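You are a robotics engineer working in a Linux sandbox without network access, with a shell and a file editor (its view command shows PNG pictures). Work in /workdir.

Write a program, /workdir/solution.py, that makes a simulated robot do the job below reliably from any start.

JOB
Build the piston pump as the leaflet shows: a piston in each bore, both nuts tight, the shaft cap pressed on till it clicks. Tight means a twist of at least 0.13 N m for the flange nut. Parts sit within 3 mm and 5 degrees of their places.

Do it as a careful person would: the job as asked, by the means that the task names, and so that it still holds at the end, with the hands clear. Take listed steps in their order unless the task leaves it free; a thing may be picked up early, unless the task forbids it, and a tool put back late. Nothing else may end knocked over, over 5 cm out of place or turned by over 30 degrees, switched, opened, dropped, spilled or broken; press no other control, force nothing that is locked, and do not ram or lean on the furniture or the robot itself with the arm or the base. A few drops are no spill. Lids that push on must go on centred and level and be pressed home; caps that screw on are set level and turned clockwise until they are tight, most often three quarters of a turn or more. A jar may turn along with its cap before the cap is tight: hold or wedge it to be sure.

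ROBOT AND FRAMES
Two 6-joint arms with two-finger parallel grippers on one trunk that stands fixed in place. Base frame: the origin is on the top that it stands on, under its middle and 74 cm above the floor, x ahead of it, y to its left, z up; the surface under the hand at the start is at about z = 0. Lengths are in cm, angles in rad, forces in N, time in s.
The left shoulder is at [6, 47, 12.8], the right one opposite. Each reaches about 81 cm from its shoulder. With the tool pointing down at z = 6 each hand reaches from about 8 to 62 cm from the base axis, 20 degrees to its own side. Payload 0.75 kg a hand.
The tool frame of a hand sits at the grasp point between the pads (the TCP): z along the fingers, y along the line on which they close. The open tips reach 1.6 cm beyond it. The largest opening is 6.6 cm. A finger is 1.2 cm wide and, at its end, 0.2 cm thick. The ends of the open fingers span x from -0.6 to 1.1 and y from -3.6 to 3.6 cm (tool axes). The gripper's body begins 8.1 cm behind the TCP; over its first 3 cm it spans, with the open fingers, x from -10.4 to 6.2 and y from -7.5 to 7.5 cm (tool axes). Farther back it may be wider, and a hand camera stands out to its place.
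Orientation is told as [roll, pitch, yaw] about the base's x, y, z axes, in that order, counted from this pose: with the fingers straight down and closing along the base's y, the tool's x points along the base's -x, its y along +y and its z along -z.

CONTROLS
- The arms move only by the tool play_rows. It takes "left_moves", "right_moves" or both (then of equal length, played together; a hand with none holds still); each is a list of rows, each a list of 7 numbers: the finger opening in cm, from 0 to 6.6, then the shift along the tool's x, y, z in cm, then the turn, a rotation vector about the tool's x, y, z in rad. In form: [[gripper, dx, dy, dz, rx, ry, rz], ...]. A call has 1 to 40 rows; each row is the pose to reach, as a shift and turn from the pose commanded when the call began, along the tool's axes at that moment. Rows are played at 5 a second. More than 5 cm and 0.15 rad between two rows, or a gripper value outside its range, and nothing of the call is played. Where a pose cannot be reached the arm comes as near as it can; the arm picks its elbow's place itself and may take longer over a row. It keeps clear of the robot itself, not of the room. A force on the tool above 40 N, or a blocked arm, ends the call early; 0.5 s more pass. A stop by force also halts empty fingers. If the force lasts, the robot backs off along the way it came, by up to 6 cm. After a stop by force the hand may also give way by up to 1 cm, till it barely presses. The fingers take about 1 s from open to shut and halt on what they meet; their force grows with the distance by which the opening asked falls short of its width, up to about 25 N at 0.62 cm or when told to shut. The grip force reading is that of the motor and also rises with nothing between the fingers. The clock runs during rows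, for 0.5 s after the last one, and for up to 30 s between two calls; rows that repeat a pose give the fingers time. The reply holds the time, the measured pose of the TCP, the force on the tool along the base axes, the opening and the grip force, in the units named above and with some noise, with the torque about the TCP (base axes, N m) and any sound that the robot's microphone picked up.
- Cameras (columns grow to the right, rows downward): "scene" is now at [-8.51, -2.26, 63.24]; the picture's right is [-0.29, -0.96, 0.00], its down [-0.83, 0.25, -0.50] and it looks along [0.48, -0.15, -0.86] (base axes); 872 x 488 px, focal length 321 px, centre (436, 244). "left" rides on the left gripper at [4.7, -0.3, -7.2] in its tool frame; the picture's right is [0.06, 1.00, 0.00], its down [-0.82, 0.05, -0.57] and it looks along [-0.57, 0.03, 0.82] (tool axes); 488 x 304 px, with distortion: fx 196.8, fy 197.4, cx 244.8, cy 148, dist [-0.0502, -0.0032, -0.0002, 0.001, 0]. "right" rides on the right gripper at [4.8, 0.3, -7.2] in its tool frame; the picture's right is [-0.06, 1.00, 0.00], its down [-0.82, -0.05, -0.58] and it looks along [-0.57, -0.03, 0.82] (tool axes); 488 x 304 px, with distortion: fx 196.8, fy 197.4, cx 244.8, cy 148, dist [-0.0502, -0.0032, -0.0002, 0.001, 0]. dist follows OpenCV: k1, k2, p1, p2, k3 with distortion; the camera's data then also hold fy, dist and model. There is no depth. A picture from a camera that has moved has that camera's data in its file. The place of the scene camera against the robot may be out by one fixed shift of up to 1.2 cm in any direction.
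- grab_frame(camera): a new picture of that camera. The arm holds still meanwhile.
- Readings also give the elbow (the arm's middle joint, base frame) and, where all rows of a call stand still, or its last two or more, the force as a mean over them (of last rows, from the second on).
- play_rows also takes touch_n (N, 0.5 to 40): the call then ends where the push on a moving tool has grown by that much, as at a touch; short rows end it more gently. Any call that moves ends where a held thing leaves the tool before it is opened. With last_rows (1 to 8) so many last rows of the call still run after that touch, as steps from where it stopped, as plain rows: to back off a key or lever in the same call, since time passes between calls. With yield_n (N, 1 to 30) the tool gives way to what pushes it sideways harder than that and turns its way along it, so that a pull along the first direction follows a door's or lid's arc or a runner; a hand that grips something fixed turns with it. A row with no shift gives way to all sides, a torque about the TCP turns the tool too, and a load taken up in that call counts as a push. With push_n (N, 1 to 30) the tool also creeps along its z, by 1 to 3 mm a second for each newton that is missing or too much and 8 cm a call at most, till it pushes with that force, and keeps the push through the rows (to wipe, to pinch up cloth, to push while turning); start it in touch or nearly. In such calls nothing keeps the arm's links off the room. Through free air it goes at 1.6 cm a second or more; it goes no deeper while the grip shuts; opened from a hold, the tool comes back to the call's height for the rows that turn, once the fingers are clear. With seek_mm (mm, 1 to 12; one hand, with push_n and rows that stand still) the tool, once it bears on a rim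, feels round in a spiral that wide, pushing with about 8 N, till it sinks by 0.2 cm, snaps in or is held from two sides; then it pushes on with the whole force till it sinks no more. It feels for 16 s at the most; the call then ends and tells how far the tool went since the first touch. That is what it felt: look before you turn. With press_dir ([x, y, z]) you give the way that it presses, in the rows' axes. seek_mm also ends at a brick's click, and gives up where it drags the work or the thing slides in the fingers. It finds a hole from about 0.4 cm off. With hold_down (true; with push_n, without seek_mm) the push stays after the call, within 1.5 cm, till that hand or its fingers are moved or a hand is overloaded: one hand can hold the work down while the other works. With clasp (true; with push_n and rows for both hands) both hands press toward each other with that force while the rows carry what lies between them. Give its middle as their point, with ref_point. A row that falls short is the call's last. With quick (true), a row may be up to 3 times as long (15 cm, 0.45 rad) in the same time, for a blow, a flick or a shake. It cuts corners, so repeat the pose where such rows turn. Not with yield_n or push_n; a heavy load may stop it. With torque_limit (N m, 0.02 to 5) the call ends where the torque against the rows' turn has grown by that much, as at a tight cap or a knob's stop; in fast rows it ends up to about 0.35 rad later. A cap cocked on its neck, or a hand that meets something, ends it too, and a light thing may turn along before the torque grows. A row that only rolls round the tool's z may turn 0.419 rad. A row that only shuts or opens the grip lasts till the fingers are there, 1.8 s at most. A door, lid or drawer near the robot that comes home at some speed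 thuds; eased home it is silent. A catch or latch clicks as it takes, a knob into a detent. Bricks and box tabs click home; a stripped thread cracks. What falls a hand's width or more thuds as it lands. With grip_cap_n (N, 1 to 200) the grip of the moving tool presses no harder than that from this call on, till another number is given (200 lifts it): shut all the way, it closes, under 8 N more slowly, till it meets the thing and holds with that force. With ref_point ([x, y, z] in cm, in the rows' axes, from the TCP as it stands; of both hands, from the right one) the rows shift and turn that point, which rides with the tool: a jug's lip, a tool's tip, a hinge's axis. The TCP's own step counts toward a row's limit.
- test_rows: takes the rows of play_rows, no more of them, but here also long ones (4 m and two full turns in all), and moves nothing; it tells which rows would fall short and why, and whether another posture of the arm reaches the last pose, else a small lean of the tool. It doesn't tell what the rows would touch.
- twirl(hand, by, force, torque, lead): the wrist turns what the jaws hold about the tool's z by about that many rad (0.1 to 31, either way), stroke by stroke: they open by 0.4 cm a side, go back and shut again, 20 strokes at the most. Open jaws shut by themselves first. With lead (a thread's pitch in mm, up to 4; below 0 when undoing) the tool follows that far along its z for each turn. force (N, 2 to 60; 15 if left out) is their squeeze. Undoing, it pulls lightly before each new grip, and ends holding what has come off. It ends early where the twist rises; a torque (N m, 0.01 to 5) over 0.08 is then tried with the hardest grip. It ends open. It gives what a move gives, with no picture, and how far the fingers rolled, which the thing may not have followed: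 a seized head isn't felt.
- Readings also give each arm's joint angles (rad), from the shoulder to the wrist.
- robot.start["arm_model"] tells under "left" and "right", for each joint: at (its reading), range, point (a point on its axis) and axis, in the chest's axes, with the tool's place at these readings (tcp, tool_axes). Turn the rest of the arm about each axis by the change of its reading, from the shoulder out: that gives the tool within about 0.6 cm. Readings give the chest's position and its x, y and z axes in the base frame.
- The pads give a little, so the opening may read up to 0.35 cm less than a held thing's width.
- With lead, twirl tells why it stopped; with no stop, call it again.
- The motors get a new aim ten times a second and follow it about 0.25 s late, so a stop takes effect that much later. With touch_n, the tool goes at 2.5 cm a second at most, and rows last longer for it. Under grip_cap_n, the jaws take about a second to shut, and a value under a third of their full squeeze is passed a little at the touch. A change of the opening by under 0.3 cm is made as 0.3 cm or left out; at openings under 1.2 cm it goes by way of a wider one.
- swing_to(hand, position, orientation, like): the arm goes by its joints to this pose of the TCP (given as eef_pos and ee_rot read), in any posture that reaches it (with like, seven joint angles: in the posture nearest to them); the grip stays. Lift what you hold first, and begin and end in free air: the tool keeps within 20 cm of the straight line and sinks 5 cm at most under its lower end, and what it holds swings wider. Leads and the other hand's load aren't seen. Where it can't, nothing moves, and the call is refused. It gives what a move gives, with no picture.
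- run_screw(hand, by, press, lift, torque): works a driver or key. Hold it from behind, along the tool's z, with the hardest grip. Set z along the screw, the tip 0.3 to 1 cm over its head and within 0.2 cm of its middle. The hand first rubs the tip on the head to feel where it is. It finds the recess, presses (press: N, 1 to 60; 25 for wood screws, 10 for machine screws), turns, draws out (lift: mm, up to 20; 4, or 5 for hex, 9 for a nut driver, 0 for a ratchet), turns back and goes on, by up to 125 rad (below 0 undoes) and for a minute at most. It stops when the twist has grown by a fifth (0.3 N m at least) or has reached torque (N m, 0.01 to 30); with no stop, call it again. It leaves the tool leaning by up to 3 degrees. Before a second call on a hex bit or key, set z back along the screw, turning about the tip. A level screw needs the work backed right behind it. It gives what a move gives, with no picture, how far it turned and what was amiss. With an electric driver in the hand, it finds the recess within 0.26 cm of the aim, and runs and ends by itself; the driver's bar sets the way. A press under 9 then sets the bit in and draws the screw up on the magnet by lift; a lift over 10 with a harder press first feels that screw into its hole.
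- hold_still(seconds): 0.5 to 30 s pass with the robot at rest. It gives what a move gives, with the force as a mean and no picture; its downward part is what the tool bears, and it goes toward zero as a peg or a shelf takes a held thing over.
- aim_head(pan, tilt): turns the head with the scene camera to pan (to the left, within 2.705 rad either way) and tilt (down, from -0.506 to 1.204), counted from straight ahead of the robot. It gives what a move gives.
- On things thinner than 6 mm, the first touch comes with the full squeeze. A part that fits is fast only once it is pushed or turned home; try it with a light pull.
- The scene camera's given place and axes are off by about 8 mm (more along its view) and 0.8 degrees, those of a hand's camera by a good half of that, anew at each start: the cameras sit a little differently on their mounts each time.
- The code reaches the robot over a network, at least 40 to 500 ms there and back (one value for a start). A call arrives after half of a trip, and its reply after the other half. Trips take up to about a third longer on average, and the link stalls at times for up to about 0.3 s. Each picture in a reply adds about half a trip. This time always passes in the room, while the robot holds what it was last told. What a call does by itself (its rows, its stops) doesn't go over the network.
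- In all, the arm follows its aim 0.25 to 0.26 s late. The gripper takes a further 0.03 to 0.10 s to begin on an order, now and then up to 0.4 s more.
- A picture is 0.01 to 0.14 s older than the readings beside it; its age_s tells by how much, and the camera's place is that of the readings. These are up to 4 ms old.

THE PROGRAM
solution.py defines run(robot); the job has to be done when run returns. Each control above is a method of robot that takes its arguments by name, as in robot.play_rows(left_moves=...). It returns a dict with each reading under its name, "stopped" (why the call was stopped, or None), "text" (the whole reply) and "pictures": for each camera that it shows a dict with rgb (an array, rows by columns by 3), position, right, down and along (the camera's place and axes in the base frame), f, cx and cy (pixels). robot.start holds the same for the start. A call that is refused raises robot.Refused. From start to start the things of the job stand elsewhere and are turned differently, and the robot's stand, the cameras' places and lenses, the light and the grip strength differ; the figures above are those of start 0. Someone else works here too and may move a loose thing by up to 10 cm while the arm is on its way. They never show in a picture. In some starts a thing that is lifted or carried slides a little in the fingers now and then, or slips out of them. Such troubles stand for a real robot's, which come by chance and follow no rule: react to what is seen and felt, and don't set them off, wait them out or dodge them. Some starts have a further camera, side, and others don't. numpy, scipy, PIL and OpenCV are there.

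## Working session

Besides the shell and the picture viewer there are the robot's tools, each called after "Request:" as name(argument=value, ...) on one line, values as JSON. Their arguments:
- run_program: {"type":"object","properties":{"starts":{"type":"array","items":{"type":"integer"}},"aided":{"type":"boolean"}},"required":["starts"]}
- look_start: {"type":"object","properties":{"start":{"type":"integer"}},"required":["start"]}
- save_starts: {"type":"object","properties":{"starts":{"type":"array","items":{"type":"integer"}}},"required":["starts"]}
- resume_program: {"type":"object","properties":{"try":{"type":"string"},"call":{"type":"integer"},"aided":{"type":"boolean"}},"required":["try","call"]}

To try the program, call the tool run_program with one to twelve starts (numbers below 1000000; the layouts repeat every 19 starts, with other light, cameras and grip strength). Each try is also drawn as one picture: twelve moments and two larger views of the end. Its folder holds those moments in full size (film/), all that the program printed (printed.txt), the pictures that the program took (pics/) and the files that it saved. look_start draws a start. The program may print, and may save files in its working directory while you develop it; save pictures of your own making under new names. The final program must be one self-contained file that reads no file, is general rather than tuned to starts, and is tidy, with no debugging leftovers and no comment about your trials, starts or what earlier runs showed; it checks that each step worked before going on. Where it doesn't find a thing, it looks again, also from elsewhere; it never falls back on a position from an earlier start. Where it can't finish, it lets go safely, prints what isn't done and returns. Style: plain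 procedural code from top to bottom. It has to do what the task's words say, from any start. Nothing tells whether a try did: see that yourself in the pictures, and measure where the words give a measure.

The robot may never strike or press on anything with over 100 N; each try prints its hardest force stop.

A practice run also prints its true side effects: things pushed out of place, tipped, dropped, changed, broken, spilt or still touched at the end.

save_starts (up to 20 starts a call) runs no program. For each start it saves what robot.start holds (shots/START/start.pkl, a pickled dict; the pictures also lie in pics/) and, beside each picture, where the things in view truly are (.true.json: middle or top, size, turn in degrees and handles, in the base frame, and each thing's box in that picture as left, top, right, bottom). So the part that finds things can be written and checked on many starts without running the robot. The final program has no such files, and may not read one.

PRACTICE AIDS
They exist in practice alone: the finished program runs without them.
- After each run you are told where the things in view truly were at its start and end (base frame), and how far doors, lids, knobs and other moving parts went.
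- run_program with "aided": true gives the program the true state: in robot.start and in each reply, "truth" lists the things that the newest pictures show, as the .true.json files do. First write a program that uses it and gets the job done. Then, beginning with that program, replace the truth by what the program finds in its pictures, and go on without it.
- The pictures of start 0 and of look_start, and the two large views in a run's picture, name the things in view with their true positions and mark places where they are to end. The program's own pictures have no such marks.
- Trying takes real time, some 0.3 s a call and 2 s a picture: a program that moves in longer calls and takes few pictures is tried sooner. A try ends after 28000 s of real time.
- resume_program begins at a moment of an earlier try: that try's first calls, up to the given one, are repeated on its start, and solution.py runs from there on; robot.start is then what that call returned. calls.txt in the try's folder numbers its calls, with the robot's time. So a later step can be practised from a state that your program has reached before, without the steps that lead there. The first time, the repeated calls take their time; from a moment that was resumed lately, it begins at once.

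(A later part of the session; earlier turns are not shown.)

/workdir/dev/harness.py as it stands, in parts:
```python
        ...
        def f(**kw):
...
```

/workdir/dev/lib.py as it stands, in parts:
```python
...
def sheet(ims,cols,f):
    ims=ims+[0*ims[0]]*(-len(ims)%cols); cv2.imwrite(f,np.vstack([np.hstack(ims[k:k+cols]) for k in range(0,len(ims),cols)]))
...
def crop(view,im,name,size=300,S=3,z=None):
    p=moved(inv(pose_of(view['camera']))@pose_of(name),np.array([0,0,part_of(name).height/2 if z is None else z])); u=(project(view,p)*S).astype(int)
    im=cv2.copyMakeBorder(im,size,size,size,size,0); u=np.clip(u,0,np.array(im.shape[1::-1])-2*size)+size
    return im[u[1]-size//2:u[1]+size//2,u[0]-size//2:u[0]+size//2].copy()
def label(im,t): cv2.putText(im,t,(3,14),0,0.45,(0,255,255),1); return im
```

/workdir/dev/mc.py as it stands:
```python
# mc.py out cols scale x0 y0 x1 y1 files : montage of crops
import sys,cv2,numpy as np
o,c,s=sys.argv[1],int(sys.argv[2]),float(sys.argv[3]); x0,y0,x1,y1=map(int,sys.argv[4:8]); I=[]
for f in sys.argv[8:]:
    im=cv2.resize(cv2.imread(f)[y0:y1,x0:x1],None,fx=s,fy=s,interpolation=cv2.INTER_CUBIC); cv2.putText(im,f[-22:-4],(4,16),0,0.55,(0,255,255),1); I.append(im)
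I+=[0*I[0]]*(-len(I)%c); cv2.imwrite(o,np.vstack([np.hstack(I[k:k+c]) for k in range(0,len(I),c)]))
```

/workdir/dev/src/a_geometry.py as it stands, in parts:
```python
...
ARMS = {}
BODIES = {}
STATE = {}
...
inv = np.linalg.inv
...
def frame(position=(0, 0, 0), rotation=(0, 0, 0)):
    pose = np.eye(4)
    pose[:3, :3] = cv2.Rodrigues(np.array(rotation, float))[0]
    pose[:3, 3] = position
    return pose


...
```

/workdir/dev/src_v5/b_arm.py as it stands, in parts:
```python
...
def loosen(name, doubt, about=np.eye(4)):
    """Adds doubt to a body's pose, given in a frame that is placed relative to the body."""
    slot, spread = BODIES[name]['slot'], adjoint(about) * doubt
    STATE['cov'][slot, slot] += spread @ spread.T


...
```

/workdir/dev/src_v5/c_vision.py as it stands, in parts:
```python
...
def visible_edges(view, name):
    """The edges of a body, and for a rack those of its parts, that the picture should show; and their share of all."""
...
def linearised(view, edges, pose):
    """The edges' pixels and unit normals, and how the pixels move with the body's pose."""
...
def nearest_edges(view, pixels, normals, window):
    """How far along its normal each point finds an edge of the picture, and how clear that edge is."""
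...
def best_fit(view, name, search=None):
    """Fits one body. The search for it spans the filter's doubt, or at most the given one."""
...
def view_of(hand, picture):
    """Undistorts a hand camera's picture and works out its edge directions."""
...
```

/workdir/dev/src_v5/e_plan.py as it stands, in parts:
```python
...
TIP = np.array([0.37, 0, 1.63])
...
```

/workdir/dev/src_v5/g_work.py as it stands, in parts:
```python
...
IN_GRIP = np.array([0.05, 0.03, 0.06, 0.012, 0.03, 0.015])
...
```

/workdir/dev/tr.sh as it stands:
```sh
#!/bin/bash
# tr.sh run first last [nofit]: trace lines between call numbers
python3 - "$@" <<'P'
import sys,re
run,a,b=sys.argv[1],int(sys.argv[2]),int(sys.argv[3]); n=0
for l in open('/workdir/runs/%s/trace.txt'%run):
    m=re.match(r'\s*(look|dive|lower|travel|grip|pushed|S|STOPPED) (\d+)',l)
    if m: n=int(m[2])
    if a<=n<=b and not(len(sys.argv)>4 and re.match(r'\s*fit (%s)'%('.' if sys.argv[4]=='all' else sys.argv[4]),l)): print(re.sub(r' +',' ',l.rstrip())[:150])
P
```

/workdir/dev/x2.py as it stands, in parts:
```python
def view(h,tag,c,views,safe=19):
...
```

```bash
cd /workdir/dev; cat >> lib.py <<'E'
def sup_overlay(view,name,pose,S=6,edges=None):
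    e=visible_edges(view,name)[0] if edges is None else edges
    px,nm,_=linearised(view,e,pose); off,cl=nearest_edges(view,px,nm,1.5); w=cl*np.exp(-(off/0.9)**2)
    im=cv2.resize(np.clip(view['image']*1.25,0,255).astype(np.uint8),None,fx=S,fy=S,interpolation=cv2.INTER_CUBIC)[...,::-1].copy()
    for u,x in zip(px,w): cv2.circle(im,tuple(np.round(((u+.5)*S-.5)*16).astype(int).tolist()),30,(255*(1-x),255*x,255*(1-x)),-1,cv2.LINE_AA,4)
    return im
E
cat > q5.py <<'E'
exec(open('lib.py').read())
D=pickle.load(open('/tmp/pist.pkl','rb'))
def load(d):
    a,b,s=pickle.loads(d[5])
    for X,x in((ARMS,a),(BODIES,b),(STATE,s)): X.clear(); X.update(x)
    return view_of(d[4],d[6])
ims=[]
for d in [d for d in D if d[2]=='check_hold:take'][1::4]:
    v=load(d); name=d[3]; pads=inv(BODIES[name]['pose'])@frame(TIP-(0,0,1.25))
    loosen(name,IN_GRIP,pads); f=best_fit(v,name)
    ims.append(label(crop(v,sup_overlay(v,name,f['pose']),name,560,6,3.3)[:,150:410].copy(),'%d %d %.2f'%(d[0],d[1],f['merit'])))
sheet(ims,5,'/tmp/a.png')
E
python3 q5.py
```

```text
(no output)
```

View /tmp/a.png

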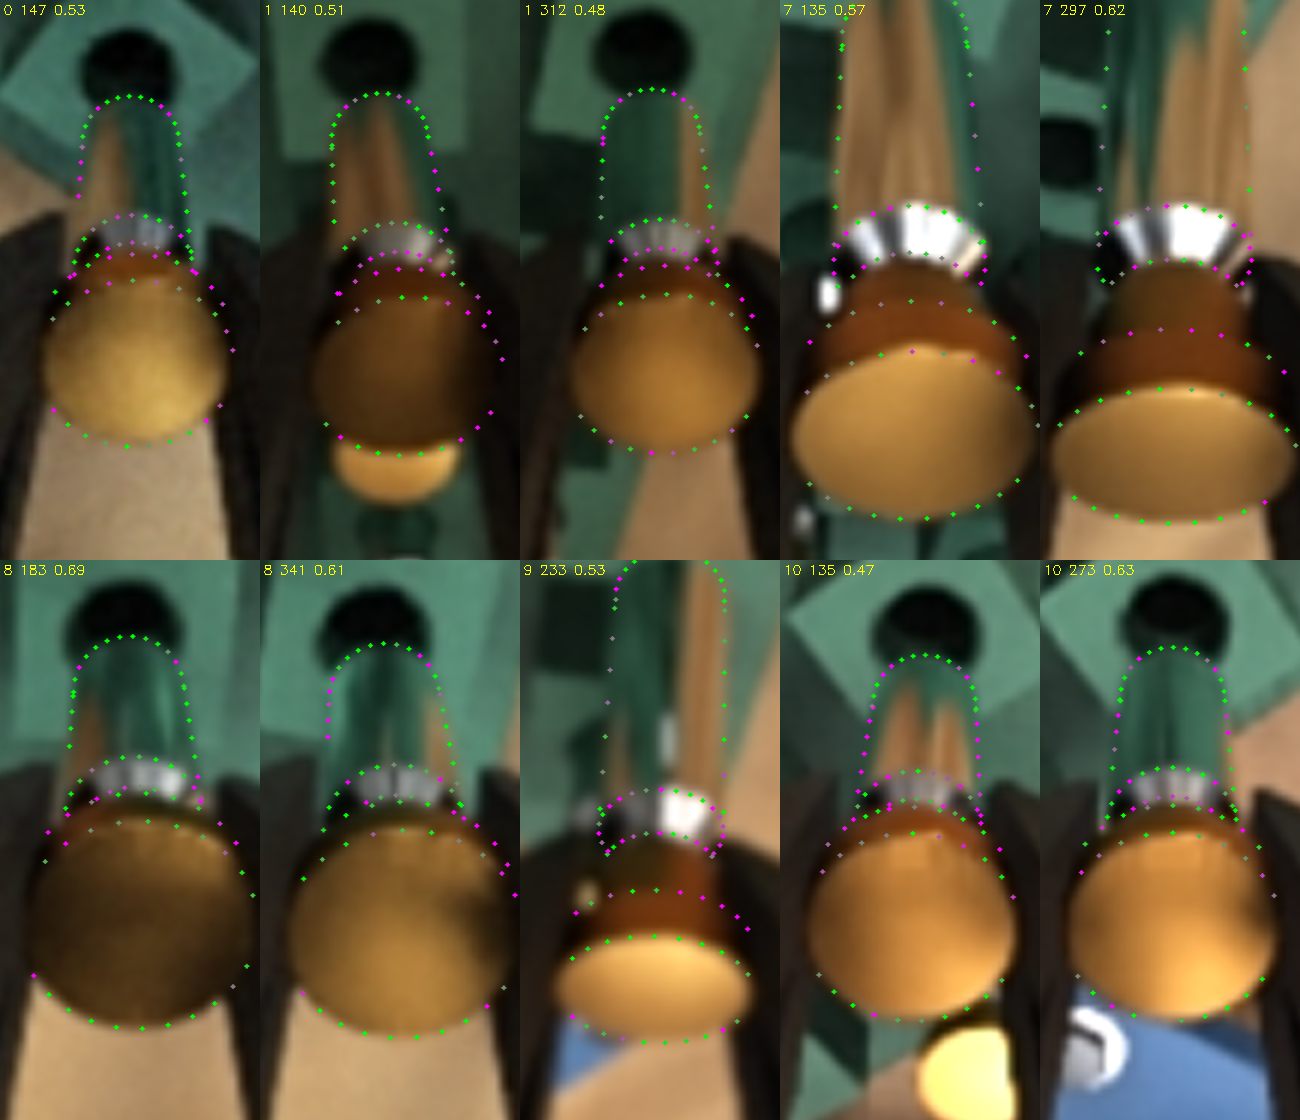

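```bash
cd /workdir/dev; cat > q6.py <<'E'
exec(open('lib.py').read())
D=pickle.load(open('/tmp/pist.pkl','rb'))
def load(d):
    a,b,s=pickle.loads(d[5])
    for X,x in((ARMS,a),(BODIES,b),(STATE,s)): X.clear(); X.update(x)
    return view_of(d[4],d[6])
ims=[]
H=[d for d in D if d[2].startswith('check_hold')]
for s,n in ((10,241),(10,341),(0,223),(1,316),(1,331),(8,274),(9,293)):
    i=[k for k,d in enumerate(H) if d[:2]==(s,n)][0]
    j=i if H[i][2].endswith('take') else i-1
    for d in (H[j],H[j+1]):
        v=load(d); im=cv2.resize(np.clip(v['image'][90:220,235:305]*1.25,0,255).astype(np.uint8),None,fx=2.6,fy=2.6,interpolation=cv2.INTER_CUBIC)[...,::-1].copy()
        im[::26,:]=im[::26,:]//2+(0,0,120)
        ims.append(label(im,'%d %d w%.2f'%(d[0],d[1],ARMS[d[4]]['width'])))
sheet(ims[:8]+ims[8:],8,'/tmp/a.png')
E
python3 q6.py; ./tr.sh 050_start1 318 341 'base|barrel|retainer|left f'
```

```text
 dive 318 [0.3 0.9 0.2] rot [-0. 1. -0.] n 5 trim [-0. 3. -0. -1. 1. 1.]
 dive 319 [-0.6 0.1 -0.2] rot [-2. -1. -0.] n 6 trim [-0. 3. -1. -1. 1. 1.]
 dive 320 [-0.9 -0. 0.2] rot [-2. -1. 1.] n 6 trim [-0. 3. -1. -1. 1. 1.]
 lower 321 [26.99 3.75 14.21] lag [0.6 0.1 2.7] [1.2, -0.9, 5.7]
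 lower 322 [26.98 3.72 13.53] lag [ 1.4 -0.1 2.8] [1.2, -1.7, 5.3]
 lower 323 [26.99 3.68 13.25] lag [ 2.6 -0.3 5.6] [1.6, -2.0, 14.8]
 lower 324 [27.01 3.72 13.11] lag [ 3.7 -0.1 8.3] [1.3, -1.6, 16.8]
 lower 325 [26.98 3.75 13.1 ] lag [ 4.4 0. 11.3] [2.0, -4.0, 19.3]
 lower 326 [26.98 3.77 13.09] lag [ 4.3 0. 14.4] [-0.3, 0.5, 20.9]
 lower 327 [26.96 3.78 13.09] lag [ 4.2 -0.1 17.4] [-1.6, 3.0, 19.6]
 lower 328 [26.95 3.79 13.07] lag [ 4.1 -0.1 20.3] [-0.4, 3.9, 26.1]
 lower 329 [26.97 3.79 13.06] lag [ 4.3 0. 23.2] [-1.7, 3.8, 27.0]
 lower 330 [27.09 3.71 11.97] lag [ 5.4 0.8 15.3] [2.2, -3.3, 15.9]
 pushed 330 left -0.93 [ 3.5 0.9 -9.3]
 look 331 left
 fit piston 5 0.29/0.28 [ 0.11 -0. 0.02 -0. -0.03 0.01]
 fit piston 5 0.58/0.28 [ 0.23 -0.02 0.8 -0.02 -0.11 0.04]
 hold True [-0.3 0.13 -4.52 0.01 0.06 0.1 ]
 grip 332 3.0 -> width 2.94 force 0.0
 look 334 left
 fit piston 5 0.41/0.65 [-0.06 0.06 0.01 -0.03 0.26 -0. ]
 fit piston 5 0.58/0.65 [ 0.38 0.16 1.41 0.04 -0.07 0.01]
 rests piston 5 [ 0.29 0.11 1.37 0.05 -0.08 0.01]
TAKE piston 5 left tilt 0.00 [27.46 3.43 8.94]
 travel 335 left [27.62 3.09 18.47] miss [ 0.11 -0.15 -0.24] t 523.0
 look 336 left
 fit piston 5 0.66/0.77 [-0.12 -0.11 0.03 -0. -0. 0.01]
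 fit piston 5 0.67/0.77 [-0.12 -0.11 0.03 0. -0. 0.01]
 dive 337 [-0.3 -0.3 1.1] rot [5. 3. 0.] n 1 trim [ 1. 6. -7. -1. 7. 0.]
 look 338 left
 fit piston 5 0.62/0.78 [-0.02 -0.04 0.13 -0. 0. 0.01]
 fit piston 5 0.62/0.78 [-0.02 -0.04 0.12 -0. 0. 0. ]
 dive 339 [ 1.3 -0.2 0.2] rot [ 1. -0. 2.] n 2 trim [ 1. 4. -3. -1. 5. -1.]
 dive 340 [-1. 0. 1.4] rot [-0. -1. 1.] n 3 trim [ 0. 5. -3. -1. 5. -1.]
 grip 341 0 -> width 1.12 force 33.2
!! MISHAP piston 5 ['install', 'carry', 'take'] [27.41 3.48 9.01]
== checkpoint mishap341 call 341 t 531.2 cpu 34
 LOSE piston 5
```

View /tmp/a.png

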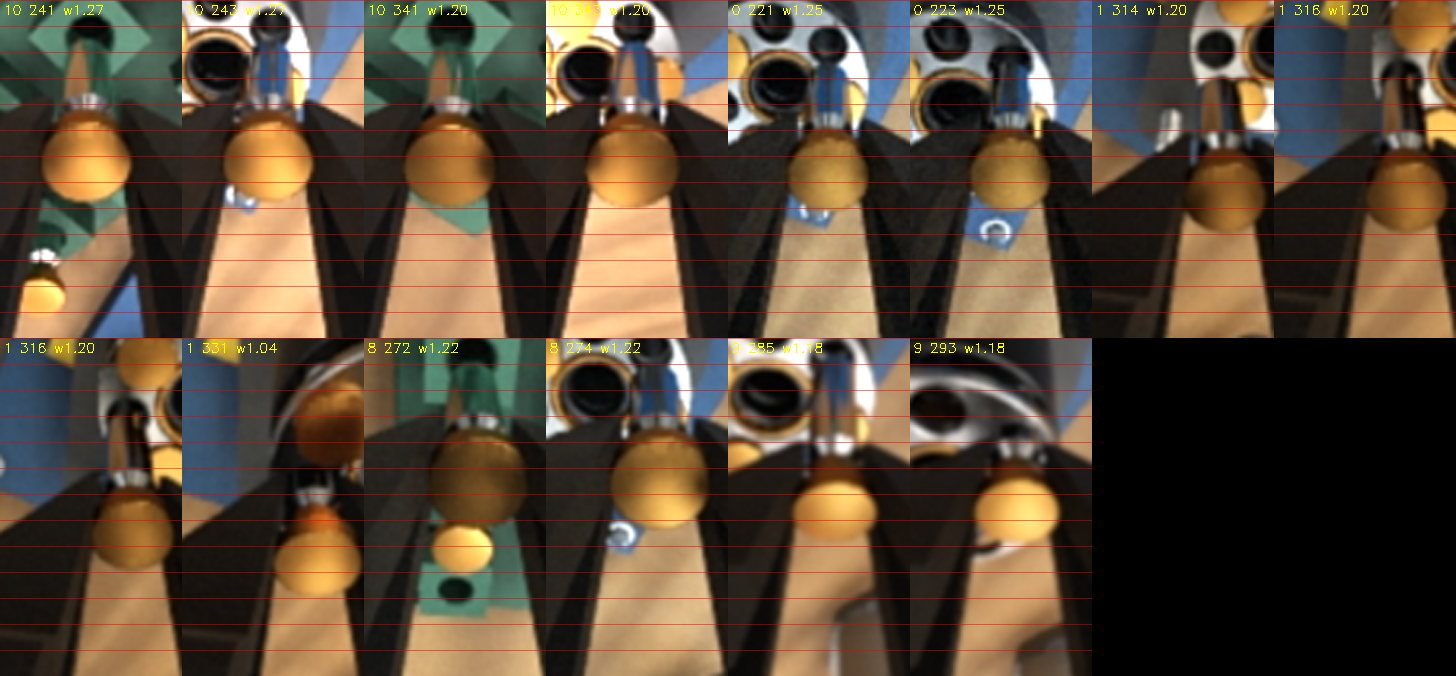

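```bash
cd /workdir/dev; ./tr.sh 050_start10 372 431 'base|barrel|right f|shaft r' | grep -v lower; cd ../runs; python3 ../dev/mc.py /tmp/a.png 5 1 410 0 670 380 $(ls 050_start10/o3[78]?.jpg | tail -3) 050_start10/o393.jpg 050_start10/o395.jpg 050_start7/o478.jpg 050_start7/o480.jpg 050_start7/o482.jpg 050_start8/o41[45].jpg 050_start8/o416.jpg
```

```text
 look 372 right
 fit shaft 0.70/0.81 [ 0.01 0.01 0.01 0. -0. 0. ]
 fit shaft 0.69/0.81 [-0.09 0.06 -0.02 -0. -0. 0.07]
 dive 373 [ 0.5 1.3 -0.3] rot [-1. 2. -4.] n 4 trim [-3. -4. 4. 1. -2. -5.]
 dive 374 [-0.9 0.2 0.8] rot [-1. 1. -6.] n 5 trim [-2. -1. 4. -1. -3. -0.]
 grip 375 0 -> width 1.5 force 33.0
 look 377 right
 fit shaft 0.63/0.91 [ 0.08 -0.07 0.03 -0.01 -0.02 -0. ]
 fit shaft 0.63/0.91 [ 0.07 -0.06 -0.01 -0.01 -0.02 -0. ]
 hold True [-4.47 0.03 -9.02 -0.63 0.15 -2.63]
PUT shaft barrel [-0. -0. 1. -0. -0. -1.8]
 travel 378 right [29.1 2.86 23.07] miss [ 0.13 -0.04 0.21] t 611.0
 look 379 right
 fit shaft 0.71/0.91 [-0.02 0.03 -0. 0. 0. 0. ]
 fit shaft 0.71/0.91 [-0.05 0.04 -0.02 0. 0. 0. ]
 fit retainer 0.43/0.11 [-0.04 0.01 0.03 0. 0.01 0. ]
 hold True [-4.44 0.02 -9.03 -0.63 0.15 -2.63]
 dive 380 [-1.5 -0.5 -1.1] rot [ 4. 1. -0.] n 1 trim [-0. 4. -9. 3. 3. 1.]
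 look 381 right
 fit shaft 0.69/0.91 [ 0.01 0. -0. 0. -0. 0. ]
 fit shaft 0.70/0.91 [ 0.01 0.01 -0.01 0. -0. 0. ]
 fit retainer 0.43/0.16 [-0.07 0.03 0.04 0. 0. -0.03]
 hold True [-4.45 0.01 -9.03 -0.63 0.14 -2.63]
 dive 382 [ 0.9 -0.1 -0.9] rot [ 4. -3. -0.] n 2 trim [ 0. -0. -3. 2. -1. 1.]
 dive 383 [0.2 0.6 0.8] rot [ 0. -1. -2.] n 3 trim [-0. -1. -1. 1. -3. 2.]
 dive 384 [1.4 1. 6.2] rot [-9. 2. -2.] n 3 trim [-0. -1. -1. 1. -3. 2.]
 pushed 392 left 4.12 [ 9.9 0.1 41.2]
 look 393 right
 fit shaft 0.55/0.91 [ 0.54 -0.31 0.07 -0.03 -0.05 -0. ]
 fit shaft 0.67/0.91 [ 0.63 -0.34 0.29 -0.04 -0.07 -0. ]
 hold True [-4.96 0.05 -8.45 -0.74 0.17 -2.61]
 look 395 right
 fit shaft 0.71/0.89 [-0.15 0.06 0.01 0.01 0.02 -0. ]
 fit shaft 0.71/0.89 [-0.16 0.06 0.01 0.01 0.02 -0. ]
 fit retainer 0.49/0.13 [-0.11 0.01 -0.01 0. -0. -0.03]
 hold True [-4.82 0.06 -8.53 -0.71 0.17 -2.62]
 dive 396 [0.7 0. 0.2] rot [-5. -1. 4.] n 4 trim [ 0. -0. -3. 1. -1. 0.]
 dive 397 [0.1 0.3 3. ] rot [-2. 0. 0.] n 4 trim [ 0. -0. -3. 1. -1. 0.]
 pushed 403 left 3.98 [11. 0.9 39.8]
 look 404 right
 fit shaft 0.55/0.90 [ 0.34 -0.11 0.08 -0.01 -0.02 -0.08]
 fit shaft 0.66/0.90 [ 0.49 -0.19 0.2 -0. -0.01 0. ]
 hold True [-5.18 0.01 -8.09 -0.73 0.17 -2.61]
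 look 406 right
 fit shaft 0.64/0.91 [-0.28 0.15 0.05 0.02 0.03 0. ]
 fit shaft 0.64/0.91 [-0.29 0.15 0.06 0.02 0.04 0. ]
 fit retainer 0.47/0.13 [-0.16 -0.02 -0.01 0.01 0. -0.06]
 hold True [-4.88 -0. -8.21 -0.68 0.15 -2.62]
 dive 407 [ 0.5 -1.6 0.1] rot [3. 3. 1.] n 5 trim [ 0. -1. -1. 2. -2. 0.]
 dive 408 [ 0.4 -0.2 0.2] rot [-1. -0. -0.] n 6 trim [ 1. -1. -0. 2. -2. 1.]
 dive 409 [1.6 0. 3.5] rot [-9. 4. -0.] n 6 trim [ 1. -1. -0. 2. -2. 1.]
 pushed 416 left 3.84 [13. -0.9 38.4]
 look 417 right
 fit shaft 0.34/0.96 [ 0.72 -0.32 0.03 -0.03 -0.07 0. ]
 fit shaft 0.59/0.96 [ 1.43 -0.66 0.13 -0.08 -0.19 -0. ]
 hold True [-6.19 -0.03 -7.33 -0.95 0.21 -2.55]
 look 419 right
 fit shaft 0.68/0.79 [ 0.01 -0.02 -0.02 -0. -0.01 -0.01]
 fit shaft 0.68/0.79 [ 0.01 -0.02 -0.02 -0.01 -0.01 -0. ]
 hold True [-6.22 -0.01 -7.33 -0.96 0.21 -2.56]
 dive 420 [-0.1 2.5 -1.7] rot [-1. -1. -4.] n 7 trim [-1. -1. -2. 2. 1. 1.]
 dive 421 [ 0.1 1.8 -1.1] rot [-1. -4. -1.] n 8 trim [-1. -2. -3. 1. 1. 0.]
 dive 422 [-0.2 0.6 0.4] rot [-0. -2. 5.] n 9 trim [-2. -2. -2. 2. 0. -3.]
 dive 423 [-0.1 0.8 2.1] rot [-2. -1. 2.] n 9 trim [-2. -2. -2. 2. 0. -3.]
 pushed 430 left -0.08 [ 0.6 -0.4 -0.8]
 look 431 right
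 fit shaft 0.60/0.63 [ 0.69 -0.35 -0.02 -0.04 -0.08 0.01]
 fit shaft 0.71/0.63 [ 0.86 -0.42 -0. -0.06 -0.11 -0. ]
 hold True [-6.95 0.01 -6.7 -1.13 0.25 -2.5 ]
```

View /tmp/a.png

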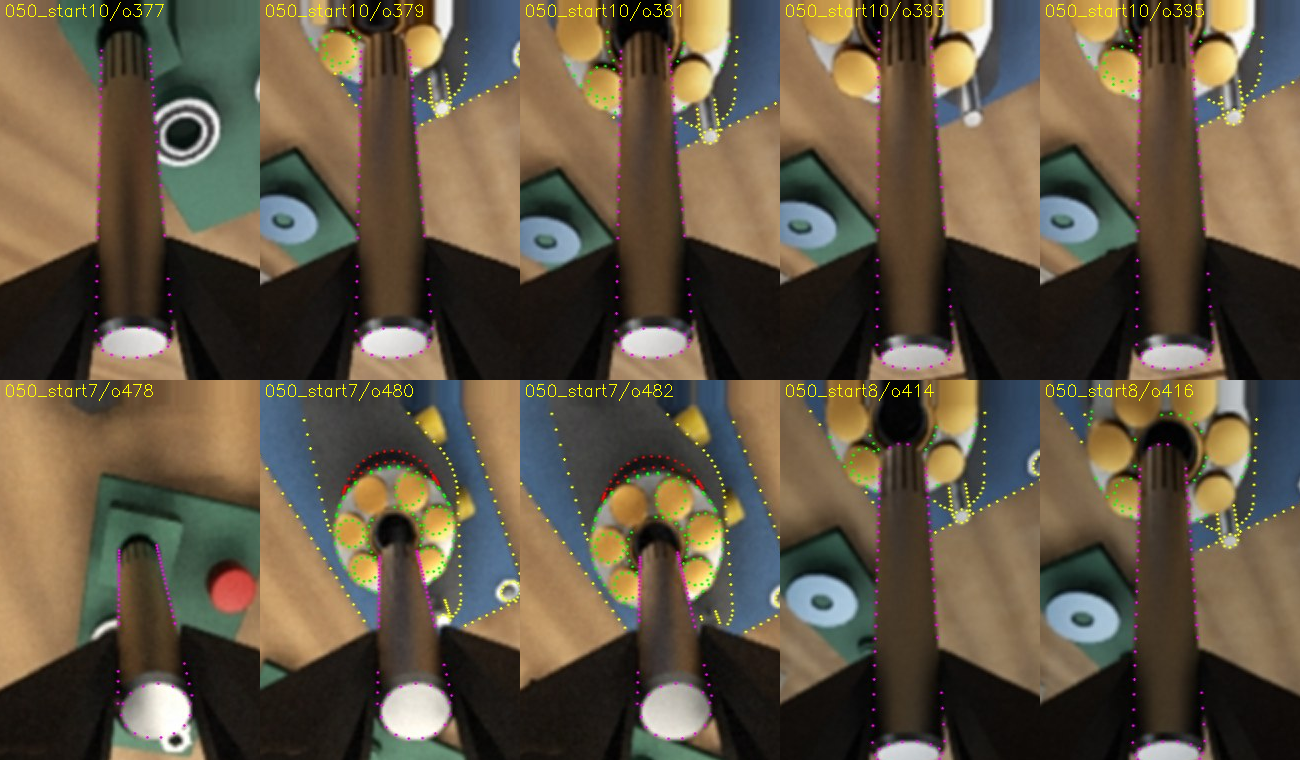

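```bash
cd /workdir/dev; ls; wc -l src/*.py; cat src/a_geometry.py
```

```text
V0.pkl
V1.pkl
V2.pkl
V3.pkl
crop.py
f1.py
f2.py
harness.py
holds.py
ins.py
kin.py
lib.py
mc.py
mk.sh
mont.py
o1.py
o2.py
o3.py
o4.py
o5.py
o6.py
o7.py
off.py
p.json
p1.py
p10.py
p11.py
p12.py
p13.py
p14.py
p15.py
p16.py
p17.py
p18.py
p19.py
p2.py
p20.py
p3.py
p4.py
p5.py
p6.py
p7.py
p8.py
p9.py
pw.py
q1.py
q2.py
q3.py
q4.py
q5.py
q6.py
r1.py
r2.py
r3.py
r4.py
r5.py
r6.py
r7.py
redo.py
replay.py
res.py
src
src_v1
src_v2
src_v3
src_v4
src_v5
t1.py
t10.py
t11.py
t2.py
t20.py
t3.py
t4.py
t5.py
t6.py
tr.sh
x1.py
x2.py
x3.py
x4.py
xlib.py
  223 src/a_geometry.py
  300 src/b_arm.py
  217 src/c_vision.py
  188 src/d_find.py
  240 src/e_plan.py
  142 src/f_search.py
  251 src/g_work.py
  182 src/h_special.py
   58 src/i_main.py
 1801 total
"""Assembles the piston pump with two arms and their hand cameras.

Every thing has an edge model. Fitting these models to the pictures feeds one Kalman filter, which holds the poses
of the things together with the errors of the arms and cameras. Lengths are in cm, angles in rad.
"""
from collections import namedtuple

import cv2
import numpy as np
from scipy.spatial.transform import Rotation

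HANDS = ('left', 'right')
ARMS = {}
BODIES = {}
STATE = {}
TURN = 2 * np.pi
inv = np.linalg.inv
norm = np.linalg.norm


class Mishap(Exception):
    """The part that it names is not where it should be, and has to be found again."""


class Stuck(Exception):
    """The job cannot go on."""


# ---------------------------------------------------------------- poses

def frame(position=(0, 0, 0), rotation=(0, 0, 0)):
    pose = np.eye(4)
    pose[:3, :3] = cv2.Rodrigues(np.array(rotation, float))[0]
    pose[:3, 3] = position
    return pose


def upright(x=0.0, y=0.0, z=0.0, yaw=0.0):
    return frame((x, y, z), (0, 0, yaw))


def raised(pose, height):
    return upright(z=height) @ pose


def twist(pose):
    return np.r_[pose[:3, 3], Rotation.from_matrix(pose[:3, :3]).as_rotvec()]


def adjoint(pose):
    turn = pose[:3, :3]
    return np.block([[turn, np.cross(pose[:3, 3], turn.T).T], [np.zeros((3, 3)), turn]])


def moved(pose, points):
    return points @ pose[:3, :3].T + pose[:3, 3]


def yaw_of(pose):
    return np.arctan2(pose[1, 0], pose[0, 0])


def lean_of(pose):
    return np.arccos(np.clip(pose[2, 2], -1, 1))


def levelled(pose):
    return upright(*pose[:3, 3], yaw_of(pose))


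def wrapped(angle, period=TURN):
    return (angle + period / 2) % period - period / 2


def polar(radius, angle):
    return radius * np.cos(angle), radius * np.sin(angle)


# ---------------------------------------------------------------- shapes
# A shape is a list of pieces: ('edge', points with tangents), ('wall', an upright cylinder whose outline depends
# on the view) and ('solid', the faces of a convex volume, which hides edges and is kept clear of).

FACES = 22


def ring(radius, z, x=0.0, y=0.0, start=0.0, end=TURN):
    count = int(np.clip(max(radius, 1.3) * (end - start) / 0.3, 6, 44))
    angle = start + (end - start) * (np.arange(count) + 0.5) / count
    cos, sin = np.cos(angle), np.sin(angle)
    return [('edge', np.c_[x + radius * cos, y + radius * sin, z + 0 * cos, -sin, cos, 0 * cos])]


def line(first, last, spacing=0.6):
    first, span = np.array(first, float), np.subtract(last, first)
    count = int(np.clip(norm(span) / spacing, 3, 28))
    share = (np.arange(count)[:, None] + 0.5) / count
    return [('edge', np.c_[first + share * span, np.tile(span / norm(span), (count, 1))])]


def outline(corners, z):
    return [piece for k in range(len(corners)) for piece in line((*corners[k - 1], z), (*corners[k], z))]


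def solid(faces):
    faces = np.array(faces, float)
    return [('solid', np.resize(faces / norm(faces[:, :3], axis=1, keepdims=True), (FACES, 4)))]


def prism(angles, reaches, bottom, top, x=0.0, y=0.0):
    cos, sin = np.cos(angles), np.sin(angles)
    return solid([*np.c_[cos, sin, 0 * cos, reaches + x * cos + y * sin], (0, 0, 1, top), (0, 0, -1, -bottom)])


def cuboid(length, width, bottom, top, x=0.0, y=0.0):
    return prism(np.arange(4) * TURN / 4, np.array([length, width, length, width]) / 2, bottom, top, x, y)


def block(length, width, bottom, top, x=0.0, y=0.0):
    corners = [(x + a * length / 2, y + b * width / 2) for a, b in ((-1, -1), (1, -1), (1, 1), (-1, 1))]
    return outline(corners, top) + cuboid(length, width, bottom, top, x, y)


def rod(radius, bottom, top, x=0.0, y=0.0):
    return [('wall', (x, y, radius, bottom, top))] + prism(np.arange(20) * TURN / 20, radius * 0.99, bottom, top, x, y)


def disc(radius, bottom, top, x=0.0, y=0.0):
    return rod(radius, bottom, top, x, y) + ring(radius, top, x, y) + ring(radius, bottom, x, y)


def seven_holes(radius, z):
    return [piece for k in range(7) for piece in ring(radius, z, *polar(BORE_CIRCLE, k * TURN / 7))]


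def flange(bottom, top):
    bend = np.arccos((4.0 - 1.6) / STUD)
    pieces = []
    for z in (bottom, top):
        for side, base in ((1, 0.0), (-1, np.pi)):
            pieces += ring(1.6, z, side * STUD, 0, base - bend, base + bend)
            pieces += ring(4.0, z, 0, 0, base + bend, base + np.pi - bend)
            for flank in (base + bend, base - bend):
                x, y = polar(1.6, flank)
                pieces += line((*polar(4.0, flank), z), (side * STUD + x, y, z))
    half = np.array([-bend, -0.8, -0.4, 0, 0.4, 0.8, bend, 1.45, 1.69])
    angles = np.r_[half, half + np.pi]
    return pieces + prism(angles, np.maximum(4.0, STUD * np.abs(np.cos(angles)) + 1.6) - 0.03, bottom, top)


def fingers(opening):
    pieces = []
    for side in (1, -1):
        y = opening / 2
        pieces += line((0.915, side * (y + 0.299), 1.4), (1.505, side * (y + 1.616), -1.6), 0.22)
        pieces += line((0.0, side * (y - 0.009), 1.628), (0.75, side * (y + 0.007), 1.66), 0.15)
        pieces += line((-0.195, side * (y + 0.019), 1.4), (-2.318, side * (y + 0.605), -4.4), 0.22)
        pieces += solid([(0, 0, 1, 1.6), (0, 0, -1, 7.0), (1, 0, 0.197, 1.17), (-1, 0, 0.366, 0.69),
                         (0, -side, -0.101, -y - 0.18), (0, side, 0.439, y + 0.89)])
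        pieces += cuboid(2.6, 2.5, -7.0, -2.6, 1.3, side * (y + 1.7))
    return pieces


STUD = 6.8
BORE_CIRCLE = 2.1
PISTON_SOCKETS = [(-6, -2), (-2, -2), (2, -2), (6, -2), (-4, 2), (0, 2), (4, 2)]
HEXAGON = [polar(0.98, (k + 0.5) * TURN / 6) for k in range(6)]
SHAPES = {
    'base': block(22, 12, 0, 1.2) + flange(1.2, 4.0) + rod(0.79, 4.0, 5.5) + ring(0.66, 5.6)
    + [piece for x in (-1, 1) for piece in rod(0.49, 4.0, 6.9, x * STUD) + ring(0.41, 7.0, x * STUD)
       + cuboid(1.5, 2.0, 1.2, 2.8, x * 2.1, -4.2) + ring(0.75, 1.3, x * 10, 5) + ring(0.75, 1.3, x * 10, -5)],
    'plate rack': block(25, 8, 0, 1.2),
    'piston rack': block(17, 8.4, 0, 1.2) + [piece for at in PISTON_SOCKETS for piece in block(2.4, 2.4, 1.2, 3, *at)],
    'shaft rack': block(16, 9, 0, 1.2) + block(3.2, 3.2, 1.2, 4, 5.5, 2.2),
    'valve plate': disc(2.88, 0, 0.6) + ring(0.91, 0.6)
    + [piece for r in (1.83, 2.36) for a in (0, np.pi) for piece in ring(r, 0.6, start=a + 0.5, end=a + 2.6)],
    'barrel': disc(2.88, 0, 3.97) + rod(1.0, 4, 5) + ring(1.0, 5) + ring(0.87, 5) + seven_holes(0.6, 3.97),
    'collar': disc(1.49, 0, 0.9) + rod(1.25, 0.9, 1.4) + ring(1.25, 1.4) + ring(1.09, 1.4),
    'retainer': disc(2.88, 0, 0.4) + ring(1.325, 0.4) + seven_holes(0.61, 0.4),
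    'piston': disc(0.79, 4.27, 4.7) + rod(0.52, 3.5, 4.27) + ring(0.48, 3.45) + disc(0.545, 0.03, 3.04),
    'shaft': rod(0.79, 0.1, 10.7) + ring(0.72, 10.78) + ring(0.75, 0.05),
    'thrust plate': disc(2.88, 0, 0.6) + ring(0.91, 0.6),
    'bearing': disc(1.74, 0, 1.1) + ring(0.87, 1.1) + ring(1.12, 1.1) + ring(1.43, 1.1),
    'housing': flange(0, 1.2) + disc(3.58, 1.2, 7.8) + disc(2.39, 7.8, 9.8) + ring(0.95, 9.8)
    + ring(0.54, 1.2, STUD) + ring(0.54, 1.2, -STUD),
    'nut': rod(1.09, 0, 0.2) + ring(1.09, 0.2) + ring(0.5, 1.4) + prism(np.arange(6) * TURN / 6, 0.84, 0, 1.4)
    + outline(HEXAGON, 1.4) + [piece for corner in HEXAGON for piece in line((*corner, 0.3), (*corner, 1.3))],
    'cap': disc(1.09, 0, 1.9),
    'leaflet': [piece for x in (-21, 21) for piece in line((x, 0, 0), (x, 15.3, 26.4), 1.5)]
    + line((-21, 0, 0.1), (21, 0, 0.1), 1.5) + line((-21, 15.3, 26.4), (21, 15.3, 26.4), 1.5)
    + solid([(1, 0, 0, 21), (-1, 0, 0, 21), (0, 0, -1, 0), (0, 0, 1, 26.5), (0, -26.4, 15.3, 0), (0, 26.5, 3.7, 511)]),
}
RACKS = {
    'plate rack': {'valve plate': (-8.5, 0, 2.4), 'retainer': (0, 0, 2.4), 'thrust plate': (8.5, 0, 2.4)},
    'piston rack': {f'piston {k + 1}': (*at, 1.2) for k, at in enumerate(PISTON_SOCKETS)},
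    'shaft rack': {'collar': (-5.5, 2.2, 1.2), 'bearing': (0, 2.0, 1.2), 'shaft': (5.5, 2.2, 1.2),
                   'nut 1': (-5.5, -2.6, 1.2), 'nut 2': (-0.5, -2.6, 1.2), 'cap': (4.5, -2.8, 1.2)},
}
# A part's width between the pads, the height at which they pinch it, how far the fingertips reach past that, the
# opening to come with, its own height, and how many turned poses of it look the same.
Part = namedtuple('Part', 'width pinch depth opening height symmetry')
ROUND = 42
PARTS = {'valve plate': Part(5.76, 0.35, 0.25, 6.6, 0.6, 2), 'barrel': Part(5.76, 3.1, 0.9, 6.6, 5.0, 7),
         'collar': Part(2.98, 0.6, 0.35, 4.0, 1.4, ROUND), 'retainer': Part(5.76, 0.2, 0.4, 6.6, 0.4, 7),
         'piston': Part(1.58, 4.48, 1.25, 3.0, 4.7, ROUND), 'shaft': Part(1.58, 9.4, 1.1, 2.8, 10.8, ROUND),
         'thrust plate': Part(5.76, 0.3, 0.4, 6.6, 0.6, ROUND), 'bearing': Part(3.48, 0.65, 0.4, 4.5, 1.1, ROUND),
         'housing': Part(4.78, 9.0, 0.8, 6.2, 9.8, 2), 'nut': Part(1.68, 0.9, 0.5, 2.8, 1.4, 6),
         'cap': Part(2.18, 1.3, 0.7, 3.2, 1.9, ROUND)}
# How the long parts lie when they have fallen over, and where along them they are pinched then.
LYING = {'piston': (frame((-2.4, 0, 0.55), (0, 1.51, 0)), 4.45), 'shaft': (frame((-5.4, 0, 0.79), (0, TURN / 4, 0)), 7.0)}


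def kind_of(name):
    return name.rstrip(' 1234567')


def part_of(name):
    return PARTS[kind_of(name)]


def pieces_of(shape, kind):
    return [data for sort, data in shape if sort == kind]
```

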